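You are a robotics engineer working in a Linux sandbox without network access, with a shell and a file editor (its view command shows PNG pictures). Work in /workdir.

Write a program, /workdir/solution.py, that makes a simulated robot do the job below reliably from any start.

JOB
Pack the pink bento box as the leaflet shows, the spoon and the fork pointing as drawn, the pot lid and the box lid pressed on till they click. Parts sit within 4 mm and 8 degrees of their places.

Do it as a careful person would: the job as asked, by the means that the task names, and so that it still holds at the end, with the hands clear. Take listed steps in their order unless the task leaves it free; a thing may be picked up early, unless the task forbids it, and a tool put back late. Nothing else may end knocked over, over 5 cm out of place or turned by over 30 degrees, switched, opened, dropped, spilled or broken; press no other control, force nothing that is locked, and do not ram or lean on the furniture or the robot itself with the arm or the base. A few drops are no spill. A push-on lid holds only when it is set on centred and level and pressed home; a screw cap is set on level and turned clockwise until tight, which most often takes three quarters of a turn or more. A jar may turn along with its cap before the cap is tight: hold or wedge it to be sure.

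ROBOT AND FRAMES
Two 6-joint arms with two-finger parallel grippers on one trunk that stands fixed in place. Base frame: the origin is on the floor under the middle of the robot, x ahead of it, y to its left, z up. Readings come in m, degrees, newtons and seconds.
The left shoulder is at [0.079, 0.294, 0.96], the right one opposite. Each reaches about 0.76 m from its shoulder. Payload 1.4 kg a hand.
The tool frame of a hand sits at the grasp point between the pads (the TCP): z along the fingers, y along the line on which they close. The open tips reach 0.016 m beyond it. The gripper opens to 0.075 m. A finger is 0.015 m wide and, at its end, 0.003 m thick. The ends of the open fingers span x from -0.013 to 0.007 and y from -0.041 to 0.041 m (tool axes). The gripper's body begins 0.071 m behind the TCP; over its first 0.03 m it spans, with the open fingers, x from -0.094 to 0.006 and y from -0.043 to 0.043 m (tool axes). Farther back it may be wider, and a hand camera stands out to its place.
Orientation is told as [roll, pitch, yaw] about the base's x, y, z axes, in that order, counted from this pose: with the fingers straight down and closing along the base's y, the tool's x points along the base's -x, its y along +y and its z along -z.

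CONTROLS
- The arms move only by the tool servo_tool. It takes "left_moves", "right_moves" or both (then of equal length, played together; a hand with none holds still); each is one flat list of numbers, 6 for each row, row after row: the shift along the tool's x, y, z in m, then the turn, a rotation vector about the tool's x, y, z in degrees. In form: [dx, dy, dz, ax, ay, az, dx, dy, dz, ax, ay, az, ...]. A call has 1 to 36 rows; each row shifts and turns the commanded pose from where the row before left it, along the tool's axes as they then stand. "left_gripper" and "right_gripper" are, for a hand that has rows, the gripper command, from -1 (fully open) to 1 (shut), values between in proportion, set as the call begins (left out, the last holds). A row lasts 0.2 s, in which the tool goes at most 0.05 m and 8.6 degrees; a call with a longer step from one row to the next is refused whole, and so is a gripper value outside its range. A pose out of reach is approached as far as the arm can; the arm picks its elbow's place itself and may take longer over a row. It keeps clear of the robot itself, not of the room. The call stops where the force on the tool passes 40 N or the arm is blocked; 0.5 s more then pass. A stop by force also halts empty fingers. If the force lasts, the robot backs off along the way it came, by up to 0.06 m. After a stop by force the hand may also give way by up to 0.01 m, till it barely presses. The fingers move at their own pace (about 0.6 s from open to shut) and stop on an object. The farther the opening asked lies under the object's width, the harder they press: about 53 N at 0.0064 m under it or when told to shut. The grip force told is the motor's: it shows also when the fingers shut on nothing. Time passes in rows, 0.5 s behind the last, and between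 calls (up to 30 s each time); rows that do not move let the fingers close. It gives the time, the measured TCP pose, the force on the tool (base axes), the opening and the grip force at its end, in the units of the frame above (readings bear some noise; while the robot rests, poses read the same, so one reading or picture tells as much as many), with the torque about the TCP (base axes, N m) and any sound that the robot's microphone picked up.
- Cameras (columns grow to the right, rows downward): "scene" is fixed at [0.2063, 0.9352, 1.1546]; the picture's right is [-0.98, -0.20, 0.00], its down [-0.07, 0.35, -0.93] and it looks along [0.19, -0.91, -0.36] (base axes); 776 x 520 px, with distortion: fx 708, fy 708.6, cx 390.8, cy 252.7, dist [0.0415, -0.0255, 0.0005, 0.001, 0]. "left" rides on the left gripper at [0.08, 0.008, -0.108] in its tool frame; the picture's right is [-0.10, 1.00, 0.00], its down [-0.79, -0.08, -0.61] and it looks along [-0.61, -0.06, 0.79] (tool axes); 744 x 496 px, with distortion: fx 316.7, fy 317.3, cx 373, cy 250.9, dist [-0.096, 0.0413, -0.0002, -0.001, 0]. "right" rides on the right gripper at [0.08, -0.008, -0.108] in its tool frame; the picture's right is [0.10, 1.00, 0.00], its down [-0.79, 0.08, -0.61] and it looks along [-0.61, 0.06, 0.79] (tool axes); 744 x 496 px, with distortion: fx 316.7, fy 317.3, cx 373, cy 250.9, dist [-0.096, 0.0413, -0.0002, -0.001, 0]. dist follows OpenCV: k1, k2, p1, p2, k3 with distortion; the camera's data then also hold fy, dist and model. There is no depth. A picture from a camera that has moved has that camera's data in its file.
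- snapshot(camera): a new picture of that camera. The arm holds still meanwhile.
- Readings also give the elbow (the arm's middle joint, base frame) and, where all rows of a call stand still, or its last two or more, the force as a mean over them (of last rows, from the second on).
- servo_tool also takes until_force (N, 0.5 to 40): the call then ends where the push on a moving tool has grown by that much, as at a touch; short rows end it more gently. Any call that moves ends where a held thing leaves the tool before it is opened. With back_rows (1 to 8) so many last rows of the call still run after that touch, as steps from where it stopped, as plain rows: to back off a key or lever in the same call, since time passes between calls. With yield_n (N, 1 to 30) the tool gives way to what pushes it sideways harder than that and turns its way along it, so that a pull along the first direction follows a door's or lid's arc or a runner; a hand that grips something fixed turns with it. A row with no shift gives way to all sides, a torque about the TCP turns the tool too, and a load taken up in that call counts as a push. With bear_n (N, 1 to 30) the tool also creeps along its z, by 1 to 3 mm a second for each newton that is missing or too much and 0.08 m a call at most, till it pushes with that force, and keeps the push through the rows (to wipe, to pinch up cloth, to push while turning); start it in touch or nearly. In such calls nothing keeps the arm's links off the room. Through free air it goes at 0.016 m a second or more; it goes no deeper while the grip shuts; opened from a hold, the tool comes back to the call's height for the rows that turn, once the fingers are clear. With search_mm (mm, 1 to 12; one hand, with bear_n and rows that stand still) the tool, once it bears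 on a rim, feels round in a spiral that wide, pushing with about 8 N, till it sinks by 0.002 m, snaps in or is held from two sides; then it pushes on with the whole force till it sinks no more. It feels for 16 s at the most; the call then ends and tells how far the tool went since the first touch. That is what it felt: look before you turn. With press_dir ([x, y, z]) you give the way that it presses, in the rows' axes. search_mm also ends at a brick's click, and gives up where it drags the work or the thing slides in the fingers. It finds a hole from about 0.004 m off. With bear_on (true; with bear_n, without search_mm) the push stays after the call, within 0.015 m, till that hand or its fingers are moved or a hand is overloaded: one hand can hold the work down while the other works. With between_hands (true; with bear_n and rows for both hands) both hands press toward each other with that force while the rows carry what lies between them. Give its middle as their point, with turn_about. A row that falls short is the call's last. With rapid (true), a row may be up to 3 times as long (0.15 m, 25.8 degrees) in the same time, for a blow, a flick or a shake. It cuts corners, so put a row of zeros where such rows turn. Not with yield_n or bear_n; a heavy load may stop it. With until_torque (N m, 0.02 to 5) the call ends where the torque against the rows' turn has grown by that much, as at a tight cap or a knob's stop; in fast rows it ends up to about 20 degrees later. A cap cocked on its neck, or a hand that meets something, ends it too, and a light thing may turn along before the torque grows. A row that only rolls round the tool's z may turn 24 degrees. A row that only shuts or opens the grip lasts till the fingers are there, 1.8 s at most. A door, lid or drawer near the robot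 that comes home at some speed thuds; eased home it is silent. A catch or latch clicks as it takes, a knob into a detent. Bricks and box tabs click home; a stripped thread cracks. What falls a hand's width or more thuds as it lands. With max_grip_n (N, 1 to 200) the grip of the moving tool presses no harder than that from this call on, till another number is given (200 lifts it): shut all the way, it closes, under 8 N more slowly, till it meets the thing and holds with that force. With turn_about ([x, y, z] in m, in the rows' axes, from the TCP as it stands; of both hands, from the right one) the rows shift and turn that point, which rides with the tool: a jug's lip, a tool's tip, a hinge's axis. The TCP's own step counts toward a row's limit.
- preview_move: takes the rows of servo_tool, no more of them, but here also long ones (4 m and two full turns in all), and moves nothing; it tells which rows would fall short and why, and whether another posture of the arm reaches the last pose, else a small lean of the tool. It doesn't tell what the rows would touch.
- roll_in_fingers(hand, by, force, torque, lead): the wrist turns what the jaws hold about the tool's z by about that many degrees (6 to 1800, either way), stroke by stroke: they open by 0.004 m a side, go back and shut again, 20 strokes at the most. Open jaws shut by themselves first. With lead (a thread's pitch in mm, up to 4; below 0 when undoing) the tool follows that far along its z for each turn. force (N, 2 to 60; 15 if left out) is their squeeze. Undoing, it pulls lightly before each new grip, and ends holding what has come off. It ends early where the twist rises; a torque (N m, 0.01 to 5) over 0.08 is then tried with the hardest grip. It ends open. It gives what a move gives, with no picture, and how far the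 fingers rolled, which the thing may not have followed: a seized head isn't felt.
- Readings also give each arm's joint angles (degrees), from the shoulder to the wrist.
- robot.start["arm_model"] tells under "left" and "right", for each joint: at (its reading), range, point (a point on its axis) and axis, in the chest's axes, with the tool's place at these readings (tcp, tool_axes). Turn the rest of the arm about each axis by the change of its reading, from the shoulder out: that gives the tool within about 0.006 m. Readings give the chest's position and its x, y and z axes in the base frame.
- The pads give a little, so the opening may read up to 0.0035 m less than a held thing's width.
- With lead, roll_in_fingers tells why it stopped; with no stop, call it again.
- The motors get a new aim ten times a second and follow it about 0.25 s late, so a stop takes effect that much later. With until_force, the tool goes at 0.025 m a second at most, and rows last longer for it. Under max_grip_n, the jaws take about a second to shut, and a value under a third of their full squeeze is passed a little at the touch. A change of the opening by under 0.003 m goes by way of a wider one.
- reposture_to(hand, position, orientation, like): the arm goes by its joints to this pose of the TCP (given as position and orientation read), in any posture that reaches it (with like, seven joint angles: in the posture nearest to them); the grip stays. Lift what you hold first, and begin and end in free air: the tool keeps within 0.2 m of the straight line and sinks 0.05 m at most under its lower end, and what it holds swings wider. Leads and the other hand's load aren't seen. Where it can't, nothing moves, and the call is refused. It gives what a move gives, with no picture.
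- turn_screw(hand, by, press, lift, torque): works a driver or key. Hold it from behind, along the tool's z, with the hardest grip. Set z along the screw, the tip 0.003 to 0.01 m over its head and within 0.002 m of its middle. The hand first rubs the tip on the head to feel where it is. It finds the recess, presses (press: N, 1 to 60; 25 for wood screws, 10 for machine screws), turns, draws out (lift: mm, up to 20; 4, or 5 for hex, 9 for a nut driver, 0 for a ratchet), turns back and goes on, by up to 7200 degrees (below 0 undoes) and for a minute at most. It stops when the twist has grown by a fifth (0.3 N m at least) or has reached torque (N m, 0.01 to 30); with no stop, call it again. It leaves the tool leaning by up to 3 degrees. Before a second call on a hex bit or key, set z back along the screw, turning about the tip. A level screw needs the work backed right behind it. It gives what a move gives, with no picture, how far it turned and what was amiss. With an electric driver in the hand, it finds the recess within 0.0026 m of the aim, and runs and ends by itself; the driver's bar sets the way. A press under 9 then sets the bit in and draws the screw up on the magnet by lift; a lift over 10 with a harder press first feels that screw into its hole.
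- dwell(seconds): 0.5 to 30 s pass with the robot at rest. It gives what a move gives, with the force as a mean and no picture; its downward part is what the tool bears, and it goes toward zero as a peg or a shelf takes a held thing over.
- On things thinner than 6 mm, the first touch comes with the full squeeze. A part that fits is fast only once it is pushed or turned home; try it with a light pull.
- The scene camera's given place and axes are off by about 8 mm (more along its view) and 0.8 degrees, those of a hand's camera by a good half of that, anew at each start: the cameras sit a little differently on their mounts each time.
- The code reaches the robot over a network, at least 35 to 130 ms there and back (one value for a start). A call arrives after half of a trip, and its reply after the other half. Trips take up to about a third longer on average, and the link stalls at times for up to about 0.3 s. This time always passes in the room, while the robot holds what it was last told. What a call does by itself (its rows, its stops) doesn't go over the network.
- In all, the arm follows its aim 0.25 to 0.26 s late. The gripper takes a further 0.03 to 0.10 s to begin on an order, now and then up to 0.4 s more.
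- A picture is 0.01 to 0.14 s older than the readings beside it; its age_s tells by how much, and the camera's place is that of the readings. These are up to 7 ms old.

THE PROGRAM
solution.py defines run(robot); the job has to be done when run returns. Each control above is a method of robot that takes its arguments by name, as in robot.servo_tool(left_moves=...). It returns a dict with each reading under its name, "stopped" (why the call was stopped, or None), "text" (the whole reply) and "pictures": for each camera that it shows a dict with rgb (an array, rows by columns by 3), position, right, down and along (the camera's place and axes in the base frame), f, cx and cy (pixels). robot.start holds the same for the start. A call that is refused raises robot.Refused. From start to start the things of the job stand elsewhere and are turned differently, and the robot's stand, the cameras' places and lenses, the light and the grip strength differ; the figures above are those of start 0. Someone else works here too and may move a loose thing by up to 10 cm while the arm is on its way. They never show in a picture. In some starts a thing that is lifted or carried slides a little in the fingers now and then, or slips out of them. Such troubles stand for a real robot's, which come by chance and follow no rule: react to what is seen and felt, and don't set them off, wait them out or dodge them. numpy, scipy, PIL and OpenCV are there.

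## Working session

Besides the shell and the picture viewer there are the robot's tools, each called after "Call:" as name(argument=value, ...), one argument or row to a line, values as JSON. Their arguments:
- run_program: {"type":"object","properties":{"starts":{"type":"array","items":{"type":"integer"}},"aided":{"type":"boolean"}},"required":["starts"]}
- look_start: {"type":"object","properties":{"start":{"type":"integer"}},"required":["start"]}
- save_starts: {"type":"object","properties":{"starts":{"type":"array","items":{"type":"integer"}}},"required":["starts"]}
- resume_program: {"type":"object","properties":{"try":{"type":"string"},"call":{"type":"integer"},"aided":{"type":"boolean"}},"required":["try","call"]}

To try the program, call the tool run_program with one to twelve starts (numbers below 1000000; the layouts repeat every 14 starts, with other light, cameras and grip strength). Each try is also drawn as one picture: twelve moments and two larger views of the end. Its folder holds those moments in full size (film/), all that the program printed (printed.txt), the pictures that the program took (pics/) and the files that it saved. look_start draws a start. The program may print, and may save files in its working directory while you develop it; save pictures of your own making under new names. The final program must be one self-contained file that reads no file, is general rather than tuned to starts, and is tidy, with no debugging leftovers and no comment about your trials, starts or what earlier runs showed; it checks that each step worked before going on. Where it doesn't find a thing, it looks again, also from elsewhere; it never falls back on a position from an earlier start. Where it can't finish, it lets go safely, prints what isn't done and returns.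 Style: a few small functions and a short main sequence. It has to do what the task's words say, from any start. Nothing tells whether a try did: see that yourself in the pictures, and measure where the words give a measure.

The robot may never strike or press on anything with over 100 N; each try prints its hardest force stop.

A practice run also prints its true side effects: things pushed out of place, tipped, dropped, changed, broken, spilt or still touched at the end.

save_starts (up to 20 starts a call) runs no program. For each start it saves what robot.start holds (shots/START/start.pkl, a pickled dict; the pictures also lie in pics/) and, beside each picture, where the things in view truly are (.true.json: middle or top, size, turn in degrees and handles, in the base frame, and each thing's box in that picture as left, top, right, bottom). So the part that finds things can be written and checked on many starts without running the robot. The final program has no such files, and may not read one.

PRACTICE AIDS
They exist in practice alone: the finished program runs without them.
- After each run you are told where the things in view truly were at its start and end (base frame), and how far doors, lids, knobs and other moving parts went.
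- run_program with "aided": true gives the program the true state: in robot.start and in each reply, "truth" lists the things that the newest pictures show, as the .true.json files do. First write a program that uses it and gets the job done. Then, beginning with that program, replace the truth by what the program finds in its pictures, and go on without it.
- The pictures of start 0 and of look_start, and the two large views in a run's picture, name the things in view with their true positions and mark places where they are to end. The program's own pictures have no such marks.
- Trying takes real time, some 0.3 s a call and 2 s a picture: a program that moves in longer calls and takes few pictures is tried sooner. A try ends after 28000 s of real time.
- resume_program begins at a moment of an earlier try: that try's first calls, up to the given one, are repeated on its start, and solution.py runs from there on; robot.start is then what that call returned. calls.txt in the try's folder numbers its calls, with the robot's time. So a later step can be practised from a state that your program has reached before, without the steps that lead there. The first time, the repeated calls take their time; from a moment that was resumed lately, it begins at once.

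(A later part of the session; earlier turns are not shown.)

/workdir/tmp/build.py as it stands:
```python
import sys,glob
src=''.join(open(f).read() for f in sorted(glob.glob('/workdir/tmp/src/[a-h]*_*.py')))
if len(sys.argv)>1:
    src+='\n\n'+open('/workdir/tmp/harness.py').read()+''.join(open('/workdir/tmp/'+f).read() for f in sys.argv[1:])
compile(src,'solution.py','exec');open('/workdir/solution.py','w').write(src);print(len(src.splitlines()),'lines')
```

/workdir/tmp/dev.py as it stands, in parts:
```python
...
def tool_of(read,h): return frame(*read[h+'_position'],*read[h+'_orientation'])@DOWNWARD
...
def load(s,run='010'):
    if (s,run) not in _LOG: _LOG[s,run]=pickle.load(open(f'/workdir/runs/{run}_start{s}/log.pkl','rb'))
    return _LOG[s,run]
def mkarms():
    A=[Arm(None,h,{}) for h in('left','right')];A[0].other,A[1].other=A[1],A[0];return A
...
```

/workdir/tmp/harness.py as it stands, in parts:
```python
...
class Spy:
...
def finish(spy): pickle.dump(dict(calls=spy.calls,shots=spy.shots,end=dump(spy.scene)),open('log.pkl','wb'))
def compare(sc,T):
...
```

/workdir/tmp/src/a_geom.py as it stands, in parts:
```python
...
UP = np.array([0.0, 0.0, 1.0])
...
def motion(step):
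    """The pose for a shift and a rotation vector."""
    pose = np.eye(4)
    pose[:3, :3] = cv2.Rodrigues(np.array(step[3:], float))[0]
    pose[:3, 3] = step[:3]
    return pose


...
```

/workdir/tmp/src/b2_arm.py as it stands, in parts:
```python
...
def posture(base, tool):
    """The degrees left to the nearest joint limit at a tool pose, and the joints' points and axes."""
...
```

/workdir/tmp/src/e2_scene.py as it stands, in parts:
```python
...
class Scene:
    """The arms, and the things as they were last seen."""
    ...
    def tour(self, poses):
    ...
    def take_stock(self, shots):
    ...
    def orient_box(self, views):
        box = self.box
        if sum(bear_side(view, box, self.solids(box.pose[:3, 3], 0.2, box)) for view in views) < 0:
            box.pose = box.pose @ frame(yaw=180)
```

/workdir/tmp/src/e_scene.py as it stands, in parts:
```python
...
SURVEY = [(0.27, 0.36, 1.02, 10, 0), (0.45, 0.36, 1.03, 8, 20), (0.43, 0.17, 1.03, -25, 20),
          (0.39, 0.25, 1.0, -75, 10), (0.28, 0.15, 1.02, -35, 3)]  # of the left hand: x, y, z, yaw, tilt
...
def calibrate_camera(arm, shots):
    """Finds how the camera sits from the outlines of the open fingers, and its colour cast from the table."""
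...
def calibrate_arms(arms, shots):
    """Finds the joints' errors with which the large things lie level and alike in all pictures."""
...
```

Call:
run_program(
  starts=[14],
  aided=true,
)

```text
start 14: the program ran to its end; ended at 255 s after 222 calls; force stops 0; side effects: none; picture: runs/011_start14/film.png
truly, at the start (base frame, m): pink bento box middle [0.475, -0.067, 0.774], turned 86.0 degrees; long white divider middle [0.444, 0.418, 0.763], turned -107.0 degrees; short teal divider middle [0.586, 0.117, 0.767], turned -90.0 degrees; rice roll middle [0.534, 0.285, 0.763], turned -167.0 degrees; rice roll middle [0.342, 0.009, 0.759], turned -5.0 degrees; rice roll middle [0.458, 0.294, 0.763], turned 10.0 degrees; rice roll middle [0.364, 0.384, 0.759], turned -59.0 degrees; yellow fluted cup middle [0.601, -0.126, 0.756], turned 22.0 degrees; cherry tomato middle [0.506, 0.129, 0.761], turned -4.0 degrees; white sauce pot middle [0.638, 0.232, 0.755], turned 172.0 degrees; cream cutlery deck middle [0.398, -0.317, 0.757], turned -90.0 degrees; blue baby spoon middle [0.344, -0.1, 0.751], turned -99.0 degrees; orange baby fork middle [0.544, -0.443, 0.755], turned -180.0 degrees; green pot lid middle [0.628, -0.002, 0.753], turned 130.0 degrees; teal bento lid middle [0.544, -0.317, 0.762], turned -90.0 degrees; blue tray middle [0.471, 0.185, 0.752], turned -90.0 degrees
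truly, at the end (base frame, m): pink bento box middle [0.475, -0.067, 0.774], turned 86.0 degrees; long white divider middle [0.444, 0.418, 0.763], turned -107.0 degrees; short teal divider middle [0.586, 0.117, 0.767], turned -90.0 degrees; rice roll middle [0.534, 0.285, 0.763], turned -167.0 degrees; rice roll middle [0.342, 0.009, 0.759], turned -5.0 degrees; rice roll middle [0.458, 0.294, 0.763], turned 10.0 degrees; rice roll middle [0.364, 0.384, 0.759], turned -59.0 degrees; yellow fluted cup middle [0.601, -0.126, 0.756], turned 22.0 degrees; cherry tomato middle [0.506, 0.129, 0.761], turned -4.0 degrees; white sauce pot middle [0.638, 0.232, 0.755], turned 172.0 degrees; cream cutlery deck middle [0.398, -0.317, 0.757], turned -90.0 degrees; blue baby spoon middle [0.344, -0.1, 0.751], turned -99.0 degrees; orange baby fork middle [0.544, -0.443, 0.755], turned -180.0 degrees; green pot lid middle [0.628, -0.002, 0.753], turned 130.0 degrees; teal bento lid middle [0.544, -0.317, 0.762], turned -90.0 degrees; yellow tray middle [0.471, -0.345, 0.751], turned -90.0 degrees
.7] [ 2.5 -1.2  4.9] [ 0.8 -1.2  3.7] [-0.2 -0.1  0.2]
   again [-3.5  1.3 -9.2] [-0.5  0.8 -0.7] [ 1.  -0.5  0.7] [-1.2  0.6 -2.6] [-0.1 -0.   0.1]
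   again [ 1.9 -0.3  3.2] [1.6 0.  4.5] [ 0.7 -0.2  3.6] [ 0.3 -0.4 -0.1] [-0.1 -0.   0. ]
right 0 arrive [1.5 1.6 7.7] [ 0.8 20.5  0.9]
   plain [2.3 0.2 0.9] [ 1.3 -0.4 -0.5] [-1.9 -1.9 -3.1] [-1.9 -1.3 -3.2] [-1.2  0.6  0. ] [-0.3 -0.7 -0.2] [ 0.1  0.4 -0.1]
   plain [-1.9  2.8  0.3] [ 1.1 -0.   0.4] [1.1 0.1 0.4] [ 1.  -0.3 -0.3] [-1.5 -1.6 -0.9] [-0.3 -0.5  0.4] [ 0.1  0.1 -0.3]
   plain [0.1 1.2 0.7] [0.5 1.3 0. ] [0.8 0.6 0. ] [-1.1 -0.8 -2.4] [-0.8 -1.3 -1. ] [-0.1 -0.1 -0.7] [ 0.   0.1 -0.2]
   plain [ 3.1  0.4 -0.4] [-1.1 -1.7 -3.3] [-1.4 -0.6 -1.8] [-0.4  0.8 -0.1] [-0.1  1.   0.5] [ 0.2 -0.6  0.3] [-0.1 -0.   0. ]
   half [-0.9 -4.2  1.8] [0.3 0.2 5.7] [0.5 0.3 6.6] [ 0.  -0.1  3. ] [-0.3 -0.5 -0.1] [0.4 0.3 0.4] [0.2 0.1 0. ]
   half [ 1.6  3.8 -3.2] [-2.1  0.4 -7.4] [-0.7  0.3 -2.7] [ 0.1  0.5 -1.7] [-0.   0.6 -0.1] [-0.4 -0.3 -0.3] [ 0.1 -0.2 -0.1]
   half [-1.2 -1.2  0.4] [-1.1 -1.4  0.3] [1.6 0.9 4.5] [2.6 1.2 6.6] [1.3 1.  4.6] [1.1 1.  4.1] [-0.3 -0.3  0.1]
   half [ 3.  -1.5  2.6] [ 0.3 -1.8 -0.3] [ 0.  -1.7 -0.5] [-0.1 -1.2 -1.5] [-0.5 -0.8 -1.5] [-0.4  0.5 -2. ] [-0.   0.2  0.2]
   again [0.9 2.9 4.1] [-1.6 -0.1 -1.3] [0.7 1.2 0.1] [-0.2 -0.1 -0.6] [ 0.1  0.1 -0.1]
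   again [ 0.8 -0.7  1.6] [-0.4 -0.3 -0.1] [-0.3  0.2  0.3] [-0.3 -0.1 -0.4] [ 0.1 -0.   0.1]
   again [-2.3  1.3 -5.9] [ 1.  -0.6 -3.1] [ 0.9 -0.8  1.5] [-0.4 -1.3 -0.7] [ 0.2  0.1 -0.3]
   again [ 2.7 -0.7  9.8] [-0.   0.5 -0. ] [ 0.6  0.6 -0. ] [-0.3  0.2 -1.1] [0.  0.1 0.1]
time: 255.0
left_position: [0.2511, 0.3254, 0.9941]
left_orientation: [-1.7, -8.4, -1.0]
left_contact_force: [0.6, -0.5, 0.1]
left_mean force: [0.37, -0.03, 0.1]
left_ft_torque: [-0.02, -0.01, -0.01]
left_gripper_width: 0.075
left_gripper_force: 0.1
left_joint angles: [-8.1, -15.2, 0.0, 113.6, 73.5, 87.0, -9.0]
left_elbow: [0.0106, 0.2917, 1.215]
right_position: [0.2542, -0.3285, 0.9981]
right_orientation: [-0.8, -11.6, -2.3]
right_contact_force: [0.3, 1.4, 1.1]
right_mean force: [0.85, 0.47, 0.86]
right_ft_torque: [-0.04, 0.01, -0.02]
right_gripper_width: 0.0748
right_gripper_force: 0.1
right_joint angles: [-7.5, -17.5, 0.0, 114.4, 71.6, 89.7, -5.1]
right_elbow: [0.0, -0.2914, 1.2116]
right joints allow a turn about the tool's z of: [130.0, -120.0]
chest position: [-0.0002, 0.0002, 0.9599]
chest axes: [[1.0, 0.0, 0.0], [0.0, 1.0, 0.0], [0.0, 0.0, 1.0]]
```

```bash
cd /workdir/runs/011_start14; head -c 5200 printed.txt
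```

```text
files /workdir/runs/011_start14 True ['stopped', 'text', 'time', 'left_position', 'left_orientation', 'left_contact_force', 'left_ft_torque', 'left_gripper_width', 'left_gripper_force', 'left_joint angles', 'left_elbow', 'right_position', 'right_orientation', 'right_contact_force', 'right_ft_torque', 'right_gripper_width', 'right_gripper_force', 'right_joint angles', 'right_elbow', 'chest position', 'chest axes', 'truth', 'pictures', 'arm_model']
18 leaflet ?, blue tray 2/0, yellow tray 4/-0, box 1/0, lid 2/0, deck 3/-0, roll 2, roll 3, roll 3, roll 3, tomato 1, cup 2, short divider 3/0, pot lid 3, fork 4/0, spoon 3/0, pot 2, long divider 3/1
24 126.5333788394928 38.8
left 0 arrive [ 1.2 -5.2  8.7] [-0.8 20.6 -1. ]
   plain [-0.5 -0.4  0.4] [0.1 0.5 0.2] [-0.2  0.2  0.1] [-1.   0.7 -2.7] [-0.6  0.  -2.3] [-0.5  0.  -2. ] [-0.2  0.1 -0.2]
   plain [ 3.2  1.1 -2. ] [-0.5  0.4 -4.1] [-1.5  0.9 -3. ] [-0.8  0.2 -0.4] [-0.3  0.7 -0.4] [-0.7  0.1 -0.2] [ 0.  -0.1 -0. ]
   plain [-2.  -0.6 -0.3] [-0.4  1.   0.2] [ 1.  -0.7  2.1] [ 0.8 -0.8  2.3] [ 1.2 -0.4  0.7] [0.2 0.4 0.6] [-0. -0. -0.]
   plain [1.3 1.3 0.6] [0.5 0.1 0.7] [-0.4 -0.4  0.7] [-0.2 -0.3  0.7] [-0.3 -0.3  0.6] [-0.3 -0.3  0.7] [-0.1  0.1 -0.2]
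   half [ 1.5 -1.  -1.1] [ 0.4 -1.5 -1.8] [-0.1  0.7 -3.1] [-0.9 -0.2 -2.6] [-1.9  1.2 -3. ] [-1.4 -0.8 -1. ] [-0.1  0.2  0.2]
   half [-0.9  4.2  3.6] [1.8 1.6 8.1] [0.7 0.2 3.8] [ 0.5 -1.   4. ] [ 0.9 -1.3  2. ] [ 0.9 -1.1  1.2] [ 0.3 -0.2 -0. ]
   half [ 0.5 -0.9 -0.1] [-0.  -0.9 -0.4] [-1.2  0.2 -2. ] [-1.   0.4 -2.1] [-0.7  2.1 -2.2] [-1.   0.7  0.4] [-0.3  0.3  0. ]
   half [ 0.1 -0.2  0.2] [ 0.6 -1.3  0.5] [-0.6  0.1 -3. ] [-0.6  0.2 -3.1] [-1.3  1.  -3.2] [ 0.5  0.3 -2.6] [-0.1  0.2 -0.1]
   again [ 0.6 -2.9  2.6] [ 0.1 -0.9  4.1] [-0.3 -0.2  0.7] [-0.  -0.1  0.9] [ 0.3 -0.  -0.2]
   again [ 0.8  3.  -3.5] [-0.8  0.8 -2.7] [-0.6 -1.2 -0.7] [-0.5 -0.5  1.2] [ 0.1 -0.2  0.2]
   again [1.7 0.2 2.7] [0.7 1.1 0.6] [ 1.4 -0.9  6.4] [-1.1  0.9 -2. ] [-0.1 -0.1 -0.1]
   again [-1.2 -3.4  1.4] [ 0.9 -0.3  0.4] [ 1.2 -0.1  0.2] [-0.7  1.7 -3.3] [-0.3  0.3  0.3]
left -90 arrive [-2.1 -2.7  5.9] [-89.9  20.6   0.2]
   plain [-3.2 -0.6 -1.7] [-1.9  0.9 -2.6] [ 0.3 -1.2  0.2] [ 0.2 -0.3  0.6] [ 0.1 -0.4  0.4] [ 0.2 -0.2  0.3] [-0.   0.2 -0. ]
   plain [ 0.6 -1.2  0.2] [-1.6  1.7 -3.4] [-1.1  2.1 -3.4] [-0.7  1.1 -1.9] [ 0.5  0.8 -0.9] [0.3 0.3 0. ] [0.  0.1 0.1]
   plain [ 3.  -0.4  0.3] [1.4 0.2 0.3] [-1.  -1.2  0.4] [-0.7 -0.8  0.1] [-0.6 -0.8  0. ] [0.  0.  0.2] [ 0.2 -0.  -0. ]
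   plain [-0.9  1.3  0.2] [-1.   1.1  0.1] [0.1 0.2 0.3] [-0.1 -0.1  0.4] [-0.1  0.1  0.4] [ 1.8 -1.5  4.8] [-0.5 -0.1  0.1]
   half [ 4.2 -2.9  1.2] [ 0.8  1.1 -5.7] [ 0.3  0.2 -4.7] [ 0.8 -0.4 -1.5] [ 0.8 -0.3 -1.1] [-0.8  1.3  0.8] [-0.2 -0.   0. ]
   half [-1.9  2.4  4.3] [-0.2  0.5  7.5] [-1.   0.3  3. ] [-1.3  0.4  1.4] [-0.4 -0.3 -0.2] [ 0.2 -1.1  0.3] [-0.  -0.  -0.2]
   half [ 1.6 -4.6  0.5] [-0.5 -2.  -2.8] [-0.6 -1.9 -3. ] [-0.9  0.  -5. ] [-1.5  1.  -4.4] [-0.9  0.5 -0.8] [-0.2 -0.2  0.1]
   half [-2.2  3.   5.1] [-0.2  0.6  7. ] [ 0.4 -0.   2.2] [ 1.1 -0.5  1.5] [ 1.  -0.5  1.4] [-0.7  0.4 -0.2] [ 0.3  0.4 -0. ]
   again [ 2.2 -0.2 -2.6] [-0.9  1.8 -5.6] [ 0.1 -1.   1.1] [-0.4 -0.5 -1.5] [-0.1 -0.1 -0.2]
   again [0.3 0.5 1.5] [-0.4  0.8  2.7] [ 2.5 -1.2  4.9] [ 0.8 -1.2  3.7] [-0.2 -0.1  0.2]
   again [-3.5  1.3 -9.2] [-0.5  0.8 -0.7] [ 1.  -0.5  0.7] [-1.2  0.6 -2.6] [-0.1 -0.   0.1]
   again [ 1.9 -0.3  3.2] [1.6 0.  4.5] [ 0.7 -0.2  3.6] [ 0.3 -0.4 -0.1] [-0.1 -0.   0. ]
right 0 arrive [1.5 1.6 7.7] [ 0.8 20.5  0.9]
   plain [2.3 0.2 0.9] [ 1.3 -0.4 -0.5] [-1.9 -1.9 -3.1] [-1.9 -1.3 -3.2] [-1.2  0.6  0. ] [-0.3 -0.7 -0.2] [ 0.1  0.4 -0.1]
   plain [-1.9  2.8  0.3] [ 1.1 -0.   0.4] [1.1 0.1 0.4] [ 1.  -0.3 -0.3] [-1.5 -1.6 -0.9] [-0.3 -0.5  0.4] [ 0.1  0.1 -0.3]
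   plain [0.1 1.2 0.7] [0.5 1.3 0. ] [0.8 0.6 0. ] [-1.1 -0.8 -2.4] [-0.8 -1.3 -1. ] [-0.1 -0.1 -0.7] [ 0.   0.1 -0.2]
   plain [ 3.1  0.4 -0.4] [-1.1 -1.7 -3.3] [-1.4 -0.6 -1.8] [-0.4  0.8 -0.1] [-0.1  1.   0.5] [ 0.2 -0.6  0.3] [-0.1 -0.   0. ]
   half [-0.9 -4.2  1.8] [0.3 0.2 5.7] [0.5 0.3 6.6] [ 0.  -0.1  3. ] [-0.3 -0.5 -0.1] [0.4 0.3 0.4] [0.2 0.1 0. ]
   half [ 1.6  3.8 -3.2] [-2.1  0.4 -7.4] [-0.7  0.3 -2.7] [ 0.1  0.5 -1.7] [-0.   0.6 -0.1] [-0.4 -0.3 -0.3] [ 0.1 -0.2 -0.1]
   half [-1.2 -1.2  0.4] [-1.1 -1.4  0.3] [1.6 0.9 4.5] [2.6 1.2 6.6] [1.3 1.  4.6] [1.1 1.  4.1] [-0.3 -0.3  0.1]
   half [ 3.  -1.5  2.6] [ 0.3 -1.8 -0.3] [ 0.  -1.7 -0.5] [-0.1 -1.2 -1.5] [-0.5 -0.8 -1.5] [-0.4  0.5 -2. ] [-0.   0.2  0.2]
   again [0.9 2.9 4.1] [-1.6 -0.1 -1.3] [0.7 1.2 0.1] [-0.2 -0.1 -0.6] [ 0.1  0.1 -0.1]
   again [ 0.8 -0.7  1.6] [-0.4 -0.3 -0.1] [-0.3  0.2  0.3] [-0.3 -0.1 -0.4] [ 0.1 -0.   0.1]
   again [-2.3  1.3 -5.9] [ 1.  -0.6 -3.1] [ 0.9 -0.8  1.5] [-0.4 -1.3 -0.7] [ 0.2  0.1 -0.3]
   again [ 2.7 -0.7  9.8] [-0.   0.5 -0. ] [ 0.6  0.6 -0. ] [-0.3  0.2 -1.1] [0.  0.1 0.1]
time: 255.0
left_position: [0.2511, 0.3254, 0.9941]
left_orientation: [-1.7, -8.4, -1.0]
left_contact_force: [0.6, -0.5, 0.1]
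left_mean force: [0.37, -0.03, 0.1]
left_ft_torque: [-0.02, -0.01, -0.01]
left_gripper_width: 0.075
left_gripper_force: 0.1
left_joint angles: [-8.1, -15.2, 0
```

```bash
cd /workdir/tmp; cat > t3.py <<'E'
from dev import *
L=pickle.load(open('/workdir/runs/011_start14/log.pkl','rb'));C=L['calls']
def q(base,tool):
    p=posture(base,tool);P=p.points;out=np.cross(p.axes[1],UP);ang=lambda v:np.degrees(np.arctan2(v[2],v@out))
    a,b,c=ang(P[2]-P[1]),ang(P[3]-P[2]),ang(P[4]-P[3]);h=p.axes[4]
    return np.array([np.degrees(np.arctan2(out[1],out[0])),-a,a-b,b-c,np.degrees(np.arcsin(tool[:3,2]@p.axes[1])),np.degrees(np.arctan2(h@tool[:3,1],-h@tool[:3,0]))])
A=mkarms()[0];st=pickle.load(open('/workdir/shots/14/start.pkl','rb'));cmd=tool_of(st,'left');prev=cmd;rec=[]
for n,name,k,r in C:
    if 'left_moves' in k:
        for row in np.reshape(k['left_moves'],(-1,6)): cmd=cmd@motion(np.r_[row[:3],np.radians(row[3:])])
        now=tool_of(r,'left');rec.append((n,q(A.base,cmd)-q(A.base,prev),q(A.base,now)-q(A.base,prev),q(A.base,cmd)-q(A.base,now)));prev=now
import matplotlib;matplotlib.use('Agg');import matplotlib.pyplot as P
f,ax=P.subplots(2,3,figsize=(15,8))
for j in range(6):
    a=ax.flat[j]
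    for lo,hi in((26,50),(51,74),(75,90)):
        R=[r for r in rec if lo<=r[0]<=hi];a.plot([r[1][j] for r in R],[r[2][j] for r in R],'.')
    a.grid();a.set_title(f'j{j+1} moved vs wanted')
P.tight_layout();P.savefig('m0.png',dpi=80)
for r in rec[6:34]: print(r[0],r[1],r[2],r[3])
E
rm -f m0.png; python t3.py 2>&1 | tail -32
```

```text
Traceback (most recent call last):
  File "/workdir/tmp/t3.py", line 12, in <module>
    import matplotlib;matplotlib.use('Agg');import matplotlib.pyplot as P
    ^^^^^^^^^^^^^^^^^
ModuleNotFoundError: No module named 'matplotlib'
```

```bash
cd /workdir/tmp; sed -i '/matplotlib/,/savefig/d' t3.py; python t3.py | cut -c1-150
```

```text
13 [ 0.43 -0.19  0.73 -0.8  -1.02  0.5 ] [ 0.4  -0.02  0.3  -0.37 -0.77  0.29] [ 0.03 -0.18  0.43 -0.43 -0.24  0.21]
25 [-49.3   57.9  -36.73 -25.92  12.45 -46.16] [-49.23  57.58 -37.87 -25.28  11.93 -45.81] [-0.07  0.32  1.14 -0.64  0.52 -0.35]
26 [ 0.1   1.39  1.21 -0.58  1.01 -0.89] [ 0.08  0.95  0.19  0.01  0.48 -0.43] [ 0.02  0.44  1.02 -0.58  0.52 -0.47]
27 [ 0.1   0.55  0.91 -0.52  0.54 -0.58] [ 0.13 -0.02  0.08 -0.07 -0.01  0.03] [-0.03  0.57  0.83 -0.46  0.55 -0.62]
28 [-0.08  0.7   0.64 -0.33  0.57 -0.77] [-0.05  0.    0.02 -0.01  0.01 -0.05] [-0.03  0.7   0.62 -0.32  0.55 -0.71]
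29 [-0.03  0.83  0.41 -0.18  0.56 -0.81] [ 0.02  0.38 -0.08  0.2  -0.02 -0.37] [-0.05  0.45  0.49 -0.37  0.58 -0.44]
30 [-0.06  0.19  0.37 -0.43  0.61 -0.17] [-0.11 -0.05  0.05 -0.2   0.24 -0.16] [ 0.04  0.24  0.32 -0.24  0.37 -0.02]
31 [ 0.13  0.04  0.14 -0.1   0.16  0.41] [ 0.01 -0.01 -0.06  0.04 -0.03  0.11] [ 0.12  0.05  0.2  -0.14  0.19  0.3 ]
32 [-0.37 -0.66  0.95 -0.27  0.16  0.05] [-0.16 -0.05  0.08 -0.04 -0.01  0.04] [-0.21 -0.61  0.86 -0.23  0.17  0.01]
33 [-0.55 -1.26  1.51 -0.31  0.15 -0.28] [-0.36  0.02  0.38  0.1  -0.02 -0.06] [-0.19 -1.28  1.13 -0.41  0.17 -0.23]
34 [-0.17 -1.96  1.41 -0.59  0.17 -0.46] [-0.04 -0.44  0.5  -0.14  0.06 -0.3 ] [-0.13 -1.52  0.91 -0.45  0.11 -0.16]
35 [-0.07 -1.77  0.69 -0.49  0.05 -0.09] [ 0.   -0.46  0.25 -0.35 -0.04  0.02] [-0.08 -1.31  0.44 -0.14  0.09 -0.1 ]
36 [-0.02 -1.1  -0.03  0.16  0.07 -0.05] [ 0.09  0.01 -0.02  0.01  0.   -0.01] [-0.11 -1.11 -0.    0.15  0.07 -0.04]
37 [-0.14 -0.91 -0.45  0.45  0.04  0.03] [-0.09  0.01 -0.06  0.05 -0.    0.01] [-0.05 -0.92 -0.39  0.4   0.04  0.01]
38 [ 1.19 -0.79 -0.65  0.32 -0.31  1.23] [ 0.98  0.06 -0.08  0.07 -0.12  0.82] [ 0.21 -0.85 -0.56  0.25 -0.19  0.41]
39 [ 0.47 -0.77 -0.75  0.1  -0.41  0.8 ] [ 0.28 -0.11  0.09 -0.15 -0.06  0.2 ] [ 0.19 -0.66 -0.84  0.26 -0.35  0.6 ]
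40 [ 0.18 -0.48 -1.1   0.27 -0.5   0.79] [-0.03  0.12 -0.62  0.14 -0.13  0.42] [ 0.2  -0.6  -0.49  0.13 -0.37  0.37]
41 [ 0.21 -0.54 -0.13 -0.01 -0.39  0.14] [ 0.   -0.09  0.12 -0.09 -0.08  0.01] [ 0.21 -0.45 -0.25  0.08 -0.31  0.13]
42 [ 0.22 -0.3  -0.01  0.03 -0.25 -0.12] [ 0.06  0.08  0.23 -0.33 -0.02  0.06] [ 0.15 -0.38 -0.25  0.36 -0.23 -0.18]
43 [ 0.1  -0.31 -0.25  0.64 -0.16 -0.48] [-0.02 -0.01  0.    0.33  0.09 -0.27] [ 0.12 -0.3  -0.25  0.31 -0.25 -0.21]
44 [-0.2  -0.28 -0.16  0.28 -0.19 -0.52] [-0.06 -0.07  0.13 -0.11 -0.06 -0.05] [-0.14 -0.21 -0.29  0.39 -0.13 -0.47]
45 [-0.39 -0.11 -0.33  0.47 -0.01 -0.73] [-0.18  0.05 -0.11  0.11  0.07 -0.28] [-0.2  -0.16 -0.22  0.36 -0.08 -0.45]
46 [-0.27 -0.12 -0.15  0.33 -0.03 -0.43] [-0.12  0.04 -0.09  0.17 -0.    0.05] [-0.15 -0.16 -0.06  0.15 -0.03 -0.48]
47 [-0.1  -0.16  0.1  -0.05  0.02 -0.51] [ 0.03  0.02 -0.03  0.01 -0.01  0.03] [-0.13 -0.18  0.14 -0.06  0.03 -0.54]
48 [-0.1  -0.19  0.33 -0.27  0.08 -0.59] [-0.01  0.01  0.    0.04  0.08 -0.31] [-0.09 -0.2   0.33 -0.32  0.01 -0.28]
49 [-0.05 -0.23  0.52 -0.58 -0.02 -0.03] [ 0.   -0.01 -0.01  0.02  0.    0.  ] [-0.05 -0.22  0.53 -0.6  -0.02 -0.03]
50 [ 0.05 -0.44  1.01 -0.93 -0.05  0.19] [ 0.2  -0.07  0.57 -0.78 -0.03  0.05] [-0.15 -0.38  0.44 -0.15 -0.01  0.14]
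51 [-0.17 -0.56  0.59 -0.01 -0.02  0.33] [-0.13  0.02  0.11 -0.02 -0.03  0.14] [-0.05 -0.59  0.48  0.02  0.    0.18]
```

```bash
cd /workdir/runs/011_start14; stat -c '%y %n' /workdir/solution.py . * pics/* | sed 's/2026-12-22//' | cut -c1-70 | head -24; head -30 calls.txt | cut -c1-150
```

```text
 19:20:50.662636192 +0000 /workdir/solution.py
 19:27:31.987055026 +0000 .
1970-01-01 00:00:00.000000000 +0000 calls.txt
 19:27:31.955055027 +0000 film
1970-01-01 00:00:00.000000000 +0000 film.png
 19:27:12.495055901 +0000 log.pkl
 19:22:50.750949836 +0000 pics
 19:27:12.483608120 +0000 printed.txt
 19:21:46.081148051 +0000 solution.py
1970-01-01 00:00:00.000000000 +0000 pics/000_left.json
1970-01-01 00:00:00.000000000 +0000 pics/000_left.png
1970-01-01 00:00:00.000000000 +0000 pics/000_right.json
1970-01-01 00:00:00.000000000 +0000 pics/000_right.png
1970-01-01 00:00:00.000000000 +0000 pics/000_scene.json
1970-01-01 00:00:00.000000000 +0000 pics/000_scene.png
1970-01-01 00:00:00.000000000 +0000 pics/004_left.json
1970-01-01 00:00:00.000000000 +0000 pics/004_left.png
1970-01-01 00:00:00.000000000 +0000 pics/006_left.json
1970-01-01 00:00:00.000000000 +0000 pics/006_left.png
1970-01-01 00:00:00.000000000 +0000 pics/009_left.json
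1970-01-01 00:00:00.000000000 +0000 pics/009_left.png
1970-01-01 00:00:00.000000000 +0000 pics/011_left.json
1970-01-01 00:00:00.000000000 +0000 pics/011_left.png
1970-01-01 00:00:00.000000000 +0000 pics/014_left.json
1 3.6 s servo_tool
2 7.2 s servo_tool
3 7.3 s snapshot
4 9.4 s servo_tool
5 9.4 s snapshot
6 12.3 s servo_tool
7 12.3 s snapshot
8 15.4 s servo_tool
9 15.4 s snapshot
10 18.1 s servo_tool
11 18.2 s snapshot
12 21.7 s servo_tool
13 23.0 s servo_tool
14 24.4 s servo_tool
15 24.4 s snapshot
16 26.5 s servo_tool
17 26.6 s snapshot
18 29.4 s servo_tool
19 29.5 s snapshot
20 32.5 s servo_tool
21 32.6 s snapshot
22 35.3 s servo_tool
23 35.3 s snapshot
24 38.8 s servo_tool
25 72.6 s servo_tool
26 73.4 s servo_tool
27 74.2 s servo_tool
28 75.0 s servo_tool
29 75.8 s servo_tool
30 76.6 s servo_tool
```

```bash
cd /workdir/tmp; cat > x2.py <<'E'
def run(robot):
    cv2.setNumThreads(1)
    spy=Spy(robot);sc=spy.scene=Scene(spy);t0=time.process_time()
    shots=sc.tour(SURVEY)
    for a in sc.arms: calibrate_camera(a,[x for x in shots if x.arm is a])
    for _ in range(2): calibrate_arms(sc.arms,shots)
    views=sc.take_stock(shots);sc.orient_box(views);compare(sc,[t for s in spy.shots for t in s['truth']]);print(spy.n,round(time.process_time()-t0))
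    finish(spy)
E
python build.py x2.py
```

```text
774 lines
```

Call:
run_program(
  starts=[20,21,22,23,24,25,26,27],
  aided=true,
)

```text
start 20: the program ran to its end; ended at 37 s after 24 calls; force stops 0; side effects: none; picture: runs/012_start20/film.png
truly, at the start (base frame, m): pink bento box middle [0.529, -0.064, 0.774], turned -157.0 degrees; long white divider middle [0.52, 0.375, 0.763], turned -155.0 degrees; short teal divider middle [0.586, 0.117, 0.767], turned -90.0 degrees; rice roll middle [0.436, 0.076, 0.763], turned 140.0 degrees; rice roll middle [0.365, -0.161, 0.759], turned 64.0 degrees; rice roll middle [0.35, 0.197, 0.763], turned 83.0 degrees; rice roll middle [0.525, 0.129, 0.763], turned 26.0 degrees; yellow fluted cup middle [0.334, 0.391, 0.756], turned 135.0 degrees; cherry tomato middle [0.593, 0.234, 0.761], turned 26.0 degrees; white sauce pot middle [0.667, 0.187, 0.755], turned 16.0 degrees; cream cutlery deck middle [0.398, -0.317, 0.757], turned -90.0 degrees; blue baby spoon middle [0.345, -0.486, 0.751], turned 2.0 degrees; orange baby fork middle [0.534, -0.497, 0.751], turned 179.0 degrees; green pot lid middle [0.426, 0.37, 0.753], turned -2.0 degrees; teal bento lid middle [0.544, -0.317, 0.762], turned -90.0 degrees; yellow tray middle [0.471, -0.345, 0.751], turned -90.0 degrees
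truly, at the end (base frame, m): pink bento box middle [0.529, -0.064, 0.774], turned -157.0 degrees; long white divider middle [0.52, 0.375, 0.763], turned -155.0 degrees; short teal divider middle [0.586, 0.117, 0.767], turned -90.0 degrees; rice roll middle [0.436, 0.076, 0.763], turned 140.0 degrees; rice roll middle [0.365, -0.161, 0.759], turned 64.0 degrees; rice roll middle [0.35, 0.197, 0.763], turned 83.0 degrees; rice roll middle [0.525, 0.129, 0.763], turned 26.0 degrees; yellow fluted cup middle [0.334, 0.391, 0.756], turned 135.0 degrees; cherry tomato middle [0.593, 0.234, 0.761], turned 26.0 degrees; white sauce pot middle [0.667, 0.187, 0.755], turned 16.0 degrees; cream cutlery deck middle [0.398, -0.317, 0.757], turned -90.0 degrees; blue baby spoon middle [0.345, -0.486, 0.751], turned 2.0 degrees; orange baby fork middle [0.534, -0.497, 0.751], turned 179.0 degrees; green pot lid middle [0.426, 0.37, 0.753], turned -2.0 degrees; teal bento lid middle [0.544, -0.317, 0.762], turned -90.0 degrees; yellow tray middle [0.471, -0.345, 0.751], turned -90.0 degrees
18 leaflet ?, blue tray 2/-0, yellow tray 5/-0, box 2/1, lid 3/0, deck 4/-0, roll 1, roll 2, roll 3, roll 2, tomato 1, cup 3, short divider 3/0, pot lid 3, fork 9/2, spoon 5/0, pot 4, long divider 4/1
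24 73

start 21: the program ran to its end; ended at 37 s after 24 calls; force stops 0; side effects: none; picture: runs/012_start21/film.png
truly, at the start (base frame, m): pink bento box middle [0.563, -0.043, 0.774], turned 75.0 degrees; long white divider middle [0.432, 0.059, 0.763], turned 56.0 degrees; short teal divider middle [0.586, 0.167, 0.767], turned -90.0 degrees; rice roll middle [0.356, 0.413, 0.759], turned 62.0 degrees; rice roll middle [0.549, 0.165, 0.763], turned -174.0 degrees; rice roll middle [0.479, 0.248, 0.763], turned -78.0 degrees; rice roll middle [0.516, 0.322, 0.763], turned -36.0 degrees; yellow fluted cup middle [0.713, 0.322, 0.756], turned -153.0 degrees; cherry tomato middle [0.428, 0.253, 0.761], turned 104.0 degrees; white sauce pot middle [0.303, 0.291, 0.755], turned -156.0 degrees; cream cutlery deck middle [0.398, -0.267, 0.757], turned -90.0 degrees; blue baby spoon middle [0.344, -0.457, 0.751], turned -176.0 degrees; orange baby fork middle [0.544, -0.393, 0.755], turned -180.0 degrees; green pot lid middle [0.676, 0.237, 0.753], turned -60.0 degrees; teal bento lid middle [0.544, -0.267, 0.762], turned -90.0 degrees; blue tray middle [0.471, 0.235, 0.752], turned -90.0 degrees
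truly, at the end (base frame, m): pink bento box middle [0.563, -0.043, 0.774], turned 75.0 degrees; long white divider middle [0.432, 0.059, 0.763], turned 56.0 degrees; short teal divider middle [0.586, 0.167, 0.767], turned -90.0 degrees; rice roll middle [0.356, 0.413, 0.759], turned 62.0 degrees; rice roll middle [0.549, 0.165, 0.763], turned -174.0 degrees; rice roll middle [0.479, 0.248, 0.763], turned -78.0 degrees; rice roll middle [0.516, 0.322, 0.763], turned -36.0 degrees; yellow fluted cup middle [0.713, 0.322, 0.756], turned -153.0 degrees; cherry tomato middle [0.428, 0.253, 0.761], turned 104.0 degrees; white sauce pot middle [0.303, 0.291, 0.755], turned -156.0 degrees; cream cutlery deck middle [0.398, -0.267, 0.757], turned -90.0 degrees; blue baby spoon middle [0.344, -0.457, 0.751], turned -176.0 degrees; orange baby fork middle [0.544, -0.393, 0.755], turned -180.0 degrees; green pot lid middle [0.676, 0.237, 0.753], turned -60.0 degrees; teal bento lid middle [0.544, -0.267, 0.762], turned -90.0 degrees; yellow tray middle [0.471, -0.295, 0.751], turned -90.0 degrees
18 leaflet ?, blue tray 1/-1, yellow tray 7/0, box 2/0, lid 4/0, deck 5/-0, roll 3, roll 3, roll 3, roll 3, tomato 3, cup 4, short divider 3/-1, pot lid 1, fork 5/-0, spoon 7/-0, pot 2, long divider 1/-1
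24 73

start 22: the program ran to its end; ended at 38 s after 24 calls; force stops 0; side effects: none; picture: runs/012_start22/film.png
truly, at the start (base frame, m): pink bento box middle [0.372, -0.049, 0.774], turned 90.0 degrees; long white divider middle [0.634, 0.257, 0.763], turned -147.0 degrees; short teal divider middle [0.536, 0.167, 0.767], turned -90.0 degrees; rice roll middle [0.469, 0.144, 0.763], turned 160.0 degrees; rice roll middle [0.52, 0.079, 0.759], turned 78.0 degrees; rice roll middle [0.272, 0.066, 0.759], turned -39.0 degrees; rice roll middle [0.669, 0.352, 0.759], turned -8.0 degrees; yellow fluted cup middle [0.481, 0.448, 0.756], turned -83.0 degrees; cherry tomato middle [0.374, 0.079, 0.757], turned -175.0 degrees; white sauce pot middle [0.403, 0.427, 0.755], turned 144.0 degrees; cream cutlery deck middle [0.348, -0.267, 0.757], turned -90.0 degrees; blue baby spoon middle [0.348, -0.393, 0.755], turned -180.0 degrees; orange baby fork middle [0.246, -0.396, 0.751], turned -81.0 degrees; green pot lid middle [0.231, 0.219, 0.753], turned -125.0 degrees; teal bento lid middle [0.494, -0.267, 0.762], turned -90.0 degrees; blue tray middle [0.421, 0.235, 0.752], turned -90.0 degrees
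truly, at the end (base frame, m): pink bento box middle [0.372, -0.049, 0.774], turned 90.0 degrees; long white divider middle [0.634, 0.257, 0.763], turned -147.0 degrees; short teal divider middle [0.536, 0.167, 0.767], turned -90.0 degrees; rice roll middle [0.469, 0.144, 0.763], turned 160.0 degrees; rice roll middle [0.52, 0.079, 0.759], turned 78.0 degrees; rice roll middle [0.272, 0.066, 0.759], turned -39.0 degrees; rice roll middle [0.669, 0.352, 0.759], turned -8.0 degrees; yellow fluted cup middle [0.481, 0.448, 0.756], turned -83.0 degrees; cherry tomato middle [0.374, 0.079, 0.757], turned -175.0 degrees; white sauce pot middle [0.403, 0.427, 0.755], turned 144.0 degrees; cream cutlery deck middle [0.348, -0.267, 0.757], turned -90.0 degrees; blue baby spoon middle [0.348, -0.393, 0.755], turned -180.0 degrees; orange baby fork middle [0.246, -0.396, 0.751], turned -81.0 degrees; green pot lid middle [0.231, 0.219, 0.753], turned -125.0 degrees; teal bento lid middle [0.494, -0.267, 0.762], turned -90.0 degrees; yellow tray middle [0.421, -0.295, 0.751], turned -90.0 degrees
18 leaflet ?, blue tray 1/-0, yellow tray 5/0, box 2/-1, lid 3/-0, deck 4/-0, roll 3, roll 1, roll 3, roll 3, tomato 5, cup 2, short divider 2/-1, pot lid 3, fork 6/-0, spoon 5/-1, pot 3, long divider 1/-1
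24 71

start 23: the program ran to its end; ended at 39 s after 24 calls; force stops 0; side effects: none; picture: runs/012_start23/film.png
truly, at the start (base frame, m): pink bento box middle [0.537, -0.069, 0.774], turned 16.0 degrees; long white divider middle [0.453, 0.201, 0.767], turned 53.0 degrees; short teal divider middle [0.586, 0.117, 0.767], turned -90.0 degrees; rice roll middle [0.413, 0.389, 0.759], turned 159.0 degrees; rice roll middle [0.719, 0.302, 0.759], turned 15.0 degrees; rice roll middle [0.533, 0.221, 0.763], turned 88.0 degrees; rice roll middle [0.477, 0.109, 0.763], turned -51.0 degrees; yellow fluted cup middle [0.328, -0.141, 0.756], turned 13.0 degrees; cherry tomato middle [0.34, 0.379, 0.757], turned 33.0 degrees; white sauce pot middle [0.473, 0.401, 0.755], turned 159.0 degrees; cream cutlery deck middle [0.407, -0.289, 0.757], turned -93.0 degrees; blue baby spoon middle [0.401, -0.415, 0.755], turned 178.0 degrees; orange baby fork middle [0.547, -0.422, 0.755], turned 178.0 degrees; green pot lid middle [0.358, -0.005, 0.753], turned 117.0 degrees; teal bento lid middle [0.553, -0.296, 0.762], turned -93.0 degrees; blue tray middle [0.471, 0.185, 0.752], turned -90.0 degrees
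truly, at the end (base frame, m): pink bento box middle [0.537, -0.069, 0.774], turned 16.0 degrees; long white divider middle [0.453, 0.201, 0.767], turned 53.0 degrees; short teal divider middle [0.586, 0.117, 0.767], turned -90.0 degrees; rice roll middle [0.413, 0.389, 0.759], turned 159.0 degrees; rice roll middle [0.719, 0.302, 0.759], turned 15.0 degrees; rice roll middle [0.533, 0.221, 0.763], turned 88.0 degrees; rice roll middle [0.477, 0.109, 0.763], turned -51.0 degrees; yellow fluted cup middle [0.328, -0.141, 0.756], turned 13.0 degrees; cherry tomato middle [0.34, 0.379, 0.757], turned 33.0 degrees; white sauce pot middle [0.473, 0.401, 0.755], turned 159.0 degrees; cream cutlery deck middle [0.407, -0.289, 0.757], turned -93.0 degrees; blue baby spoon middle [0.401, -0.415, 0.755], turned 178.0 degrees; orange baby fork middle [0.547, -0.422, 0.755], turned 178.0 degrees; green pot lid middle [0.358, -0.005, 0.753], turned 117.0 degrees; teal bento lid middle [0.553, -0.296, 0.762], turned -93.0 degrees; yellow tray middle [0.479, -0.32, 0.751], turned -93.0 degrees
18 leaflet ?, blue tray 1/0, yellow tray 6/0, box 2/0, lid 4/1, deck 4/0, roll 0, roll 2, roll 4, roll 2, tomato 4, cup 2, short divider 2/-0, pot lid 2, fork 5/-1, spoon 5/-1, pot 2, long divider 2/-0
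24 73

start 24: the program ran to its end; ended at 36 s after 24 calls; force stops 0; side effects: none; picture: runs/012_start24/film.png
truly, at the start (base frame, m): pink bento box middle [0.487, 0.012, 0.774], turned -93.0 degrees; long white divider middle [0.465, 0.261, 0.767], turned -48.0 degrees; short teal divider middle [0.586, 0.217, 0.767], turned -90.0 degrees; rice roll middle [0.347, 0.445, 0.759], turned -116.0 degrees; rice roll middle [0.359, 0.043, 0.759], turned 5.0 degrees; rice roll middle [0.635, 0.453, 0.759], turned -117.0 degrees; rice roll middle [0.526, 0.394, 0.763], turned 128.0 degrees; yellow fluted cup middle [0.301, 0.231, 0.756], turned 40.0 degrees; cherry tomato middle [0.584, 0.111, 0.757], turned -108.0 degrees; white sauce pot middle [0.377, 0.335, 0.759], turned 4.0 degrees; cream cutlery deck middle [0.4, -0.216, 0.757], turned -87.0 degrees; blue baby spoon middle [0.407, -0.342, 0.755], turned -177.0 degrees; orange baby fork middle [0.553, -0.334, 0.755], turned -177.0 degrees; green pot lid middle [0.315, -0.029, 0.753], turned 176.0 degrees; teal bento lid middle [0.546, -0.208, 0.762], turned -87.0 degrees; blue tray middle [0.471, 0.285, 0.752], turned -90.0 degrees
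truly, at the end (base frame, m): pink bento box middle [0.487, 0.012, 0.774], turned -93.0 degrees; long white divider middle [0.465, 0.261, 0.767], turned -48.0 degrees; short teal divider middle [0.586, 0.217, 0.767], turned -90.0 degrees; rice roll middle [0.347, 0.445, 0.759], turned -116.0 degrees; rice roll middle [0.359, 0.043, 0.759], turned 5.0 degrees; rice roll middle [0.635, 0.453, 0.759], turned -117.0 degrees; rice roll middle [0.526, 0.394, 0.763], turned 128.0 degrees; yellow fluted cup middle [0.301, 0.231, 0.756], turned 40.0 degrees; cherry tomato middle [0.584, 0.111, 0.757], turned -108.0 degrees; white sauce pot middle [0.377, 0.335, 0.759], turned 4.0 degrees; cream cutlery deck middle [0.4, -0.216, 0.757], turned -87.0 degrees; blue baby spoon middle [0.407, -0.342, 0.755], turned -177.0 degrees; orange baby fork middle [0.553, -0.334, 0.755], turned -177.0 degrees; green pot lid middle [0.315, -0.029, 0.753], turned 176.0 degrees; teal bento lid middle [0.546, -0.208, 0.762], turned -87.0 degrees; blue tray middle [0.471, 0.285, 0.752], turned -90.0 degrees
18 leaflet ?, blue tray 3/0, yellow tray 4/1, box 1/-0, lid 4/0, deck 3/0, roll 2, roll 3, roll 4, roll 4, tomato 3, cup 3, short divider 1/0, pot lid 3, fork 4/0, spoon 5/-0, pot 3, long divider 4/0
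24 73

start 25: the program ran to its end; ended at 40 s after 24 calls; force stops 0; side effects: none; picture: runs/012_start25/film.png
truly, at the start (base frame, m): pink bento box middle [0.427, -0.011, 0.774], turned -91.0 degrees; long white divider middle [0.61, 0.256, 0.763], turned -132.0 degrees; short teal divider middle [0.536, 0.167, 0.767], turned -90.0 degrees; rice roll middle [0.249, 0.238, 0.759], turned -2.0 degrees; rice roll middle [0.275, 0.058, 0.759], turned 51.0 degrees; rice roll middle [0.46, 0.339, 0.763], turned -98.0 degrees; rice roll middle [0.504, 0.424, 0.759], turned 96.0 degrees; yellow fluted cup middle [0.282, -0.048, 0.756], turned -89.0 degrees; cherry tomato middle [0.467, 0.244, 0.761], turned -159.0 degrees; white sauce pot middle [0.488, 0.191, 0.759], turned -8.0 degrees; cream cutlery deck middle [0.364, -0.247, 0.757], turned -90.0 degrees; blue baby spoon middle [0.364, -0.373, 0.755], turned -180.0 degrees; orange baby fork middle [0.51, -0.373, 0.755], turned -180.0 degrees; green pot lid middle [0.301, 0.204, 0.757], turned -170.0 degrees; teal bento lid middle [0.51, -0.247, 0.762], turned -90.0 degrees; yellow tray middle [0.437, -0.275, 0.751], turned -90.0 degrees
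truly, at the end (base frame, m): pink bento box middle [0.427, -0.011, 0.774], turned -91.0 degrees; long white divider middle [0.61, 0.256, 0.763], turned -132.0 degrees; short teal divider middle [0.536, 0.167, 0.767], turned -90.0 degrees; rice roll middle [0.249, 0.238, 0.759], turned -2.0 degrees; rice roll middle [0.275, 0.058, 0.759], turned 51.0 degrees; rice roll middle [0.46, 0.339, 0.763], turned -98.0 degrees; rice roll middle [0.504, 0.424, 0.759], turned 96.0 degrees; yellow fluted cup middle [0.282, -0.048, 0.756], turned -89.0 degrees; cherry tomato middle [0.467, 0.244, 0.761], turned -159.0 degrees; white sauce pot middle [0.488, 0.191, 0.759], turned -8.0 degrees; cream cutlery deck middle [0.364, -0.247, 0.757], turned -90.0 degrees; blue baby spoon middle [0.364, -0.373, 0.755], turned -180.0 degrees; orange baby fork middle [0.51, -0.373, 0.755], turned -180.0 degrees; green pot lid middle [0.301, 0.204, 0.757], turned -170.0 degrees; teal bento lid middle [0.51, -0.247, 0.762], turned -90.0 degrees; blue tray middle [0.421, 0.235, 0.752], turned -90.0 degrees
18 leaflet ?, blue tray 3/0, yellow tray 5/0, box 2/0, lid 3/0, deck 4/0, roll 2, roll 4, roll 5, roll 3, tomato 2, cup 2, short divider 5/0, pot lid 2, fork 3/0, spoon 4/0, pot 2, long divider 2/-0
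24 73

start 26: the program ran to its end; ended at 36 s after 24 calls; force stops 0; side effects: none; picture: runs/012_start26/film.png
truly, at the start (base frame, m): pink bento box middle [0.472, -0.02, 0.774], turned -177.0 degrees; long white divider middle [0.679, 0.216, 0.763], turned 158.0 degrees; short teal divider middle [0.571, 0.161, 0.767], turned -91.0 degrees; rice roll middle [0.418, 0.185, 0.763], turned -157.0 degrees; rice roll middle [0.482, 0.136, 0.763], turned 5.0 degrees; rice roll middle [0.555, 0.339, 0.763], turned -173.0 degrees; rice roll middle [0.456, 0.301, 0.763], turned -156.0 degrees; yellow fluted cup middle [0.618, -0.087, 0.756], turned -138.0 degrees; cherry tomato middle [0.494, 0.195, 0.761], turned -122.0 degrees; white sauce pot middle [0.773, 0.288, 0.755], turned -49.0 degrees; cream cutlery deck middle [0.409, -0.243, 0.757], turned -90.0 degrees; blue baby spoon middle [0.408, -0.369, 0.755], turned 180.0 degrees; orange baby fork middle [0.554, -0.37, 0.755], turned 180.0 degrees; green pot lid middle [0.36, 0.311, 0.757], turned 13.0 degrees; teal bento lid middle [0.555, -0.244, 0.762], turned -90.0 degrees; blue tray middle [0.457, 0.231, 0.752], turned -91.0 degrees
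truly, at the end (base frame, m): pink bento box middle [0.472, -0.02, 0.774], turned -177.0 degrees; long white divider middle [0.679, 0.216, 0.763], turned 158.0 degrees; short teal divider middle [0.571, 0.161, 0.767], turned -91.0 degrees; rice roll middle [0.418, 0.185, 0.763], turned -157.0 degrees; rice roll middle [0.482, 0.136, 0.763], turned 5.0 degrees; rice roll middle [0.555, 0.339, 0.763], turned -173.0 degrees; rice roll middle [0.456, 0.301, 0.763], turned -156.0 degrees; yellow fluted cup middle [0.618, -0.087, 0.756], turned -138.0 degrees; cherry tomato middle [0.494, 0.195, 0.761], turned -122.0 degrees; white sauce pot middle [0.773, 0.288, 0.755], turned -49.0 degrees; cream cutlery deck middle [0.409, -0.243, 0.757], turned -90.0 degrees; blue baby spoon middle [0.408, -0.369, 0.755], turned 180.0 degrees; orange baby fork middle [0.554, -0.37, 0.755], turned 180.0 degrees; green pot lid middle [0.36, 0.311, 0.757], turned 13.0 degrees; teal bento lid middle [0.555, -0.244, 0.762], turned -90.0 degrees; blue tray middle [0.457, 0.231, 0.752], turned -91.0 degrees
18 leaflet ?, blue tray 2/-0, yellow tray 6/-1, box 3/-0, lid 4/-1, deck 5/-0, roll 1, roll 3, roll 3, roll 3, tomato 1, cup 4, short divider 3/-0, pot lid 3, fork 5/-1, spoon 7/-1, pot 4, long divider 3/-1
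24 74

start 27: the program ran to its end; ended at 38 s after 24 calls; force stops 0; side effects: none; picture: runs/012_start27/film.png
truly, at the start (base frame, m): pink bento box middle [0.422, 0.026, 0.774], turned -83.0 degrees; long white divider middle [0.601, 0.452, 0.763], turned 152.0 degrees; short teal divider middle [0.536, 0.217, 0.767], turned -90.0 degrees; rice roll middle [0.387, 0.464, 0.759], turned 159.0 degrees; rice roll middle [0.348, 0.393, 0.763], turned -73.0 degrees; rice roll middle [0.251, 0.196, 0.759], turned -48.0 degrees; rice roll middle [0.473, 0.317, 0.763], turned 8.0 degrees; yellow fluted cup middle [0.288, 0.039, 0.756], turned -121.0 degrees; cherry tomato middle [0.53, 0.064, 0.757], turned -35.0 degrees; white sauce pot middle [0.507, 0.383, 0.759], turned 22.0 degrees; cream cutlery deck middle [0.341, -0.196, 0.757], turned -88.0 degrees; blue baby spoon middle [0.336, -0.387, 0.751], turned 1.0 degrees; orange baby fork middle [0.492, -0.316, 0.755], turned -178.0 degrees; green pot lid middle [0.482, 0.255, 0.757], turned 175.0 degrees; teal bento lid middle [0.487, -0.19, 0.762], turned -88.0 degrees; blue tray middle [0.421, 0.285, 0.752], turned -90.0 degrees
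truly, at the end (base frame, m): pink bento box middle [0.422, 0.026, 0.774], turned -83.0 degrees; long white divider middle [0.601, 0.452, 0.763], turned 152.0 degrees; short teal divider middle [0.536, 0.217, 0.767], turned -90.0 degrees; rice roll middle [0.387, 0.464, 0.759], turned 159.0 degrees; rice roll middle [0.348, 0.393, 0.763], turned -73.0 degrees; rice roll middle [0.251, 0.196, 0.759], turned -48.0 degrees; rice roll middle [0.473, 0.317, 0.763], turned 8.0 degrees; yellow fluted cup middle [0.288, 0.039, 0.756], turned -121.0 degrees; cherry tomato middle [0.53, 0.064, 0.757], turned -35.0 degrees; white sauce pot middle [0.507, 0.383, 0.759], turned 22.0 degrees; cream cutlery deck middle [0.341, -0.196, 0.757], turned -88.0 degrees; blue baby spoon middle [0.336, -0.387, 0.751], turned 1.0 degrees; orange baby fork middle [0.492, -0.316, 0.755], turned -178.0 degrees; green pot lid middle [0.482, 0.255, 0.757], turned 175.0 degrees; teal bento lid middle [0.487, -0.19, 0.762], turned -88.0 degrees; blue tray middle [0.421, 0.285, 0.752], turned -90.0 degrees
18 leaflet ?, blue tray 4/0, yellow tray 5/1, box 2/1, lid 4/0, deck 5/1, roll 3, roll 3, roll 6, roll 5, tomato 5, cup 3, short divider 4/1, pot lid 2, fork 6/1, spoon 5/-0, pot 3, long divider 3/-0
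24 72
```

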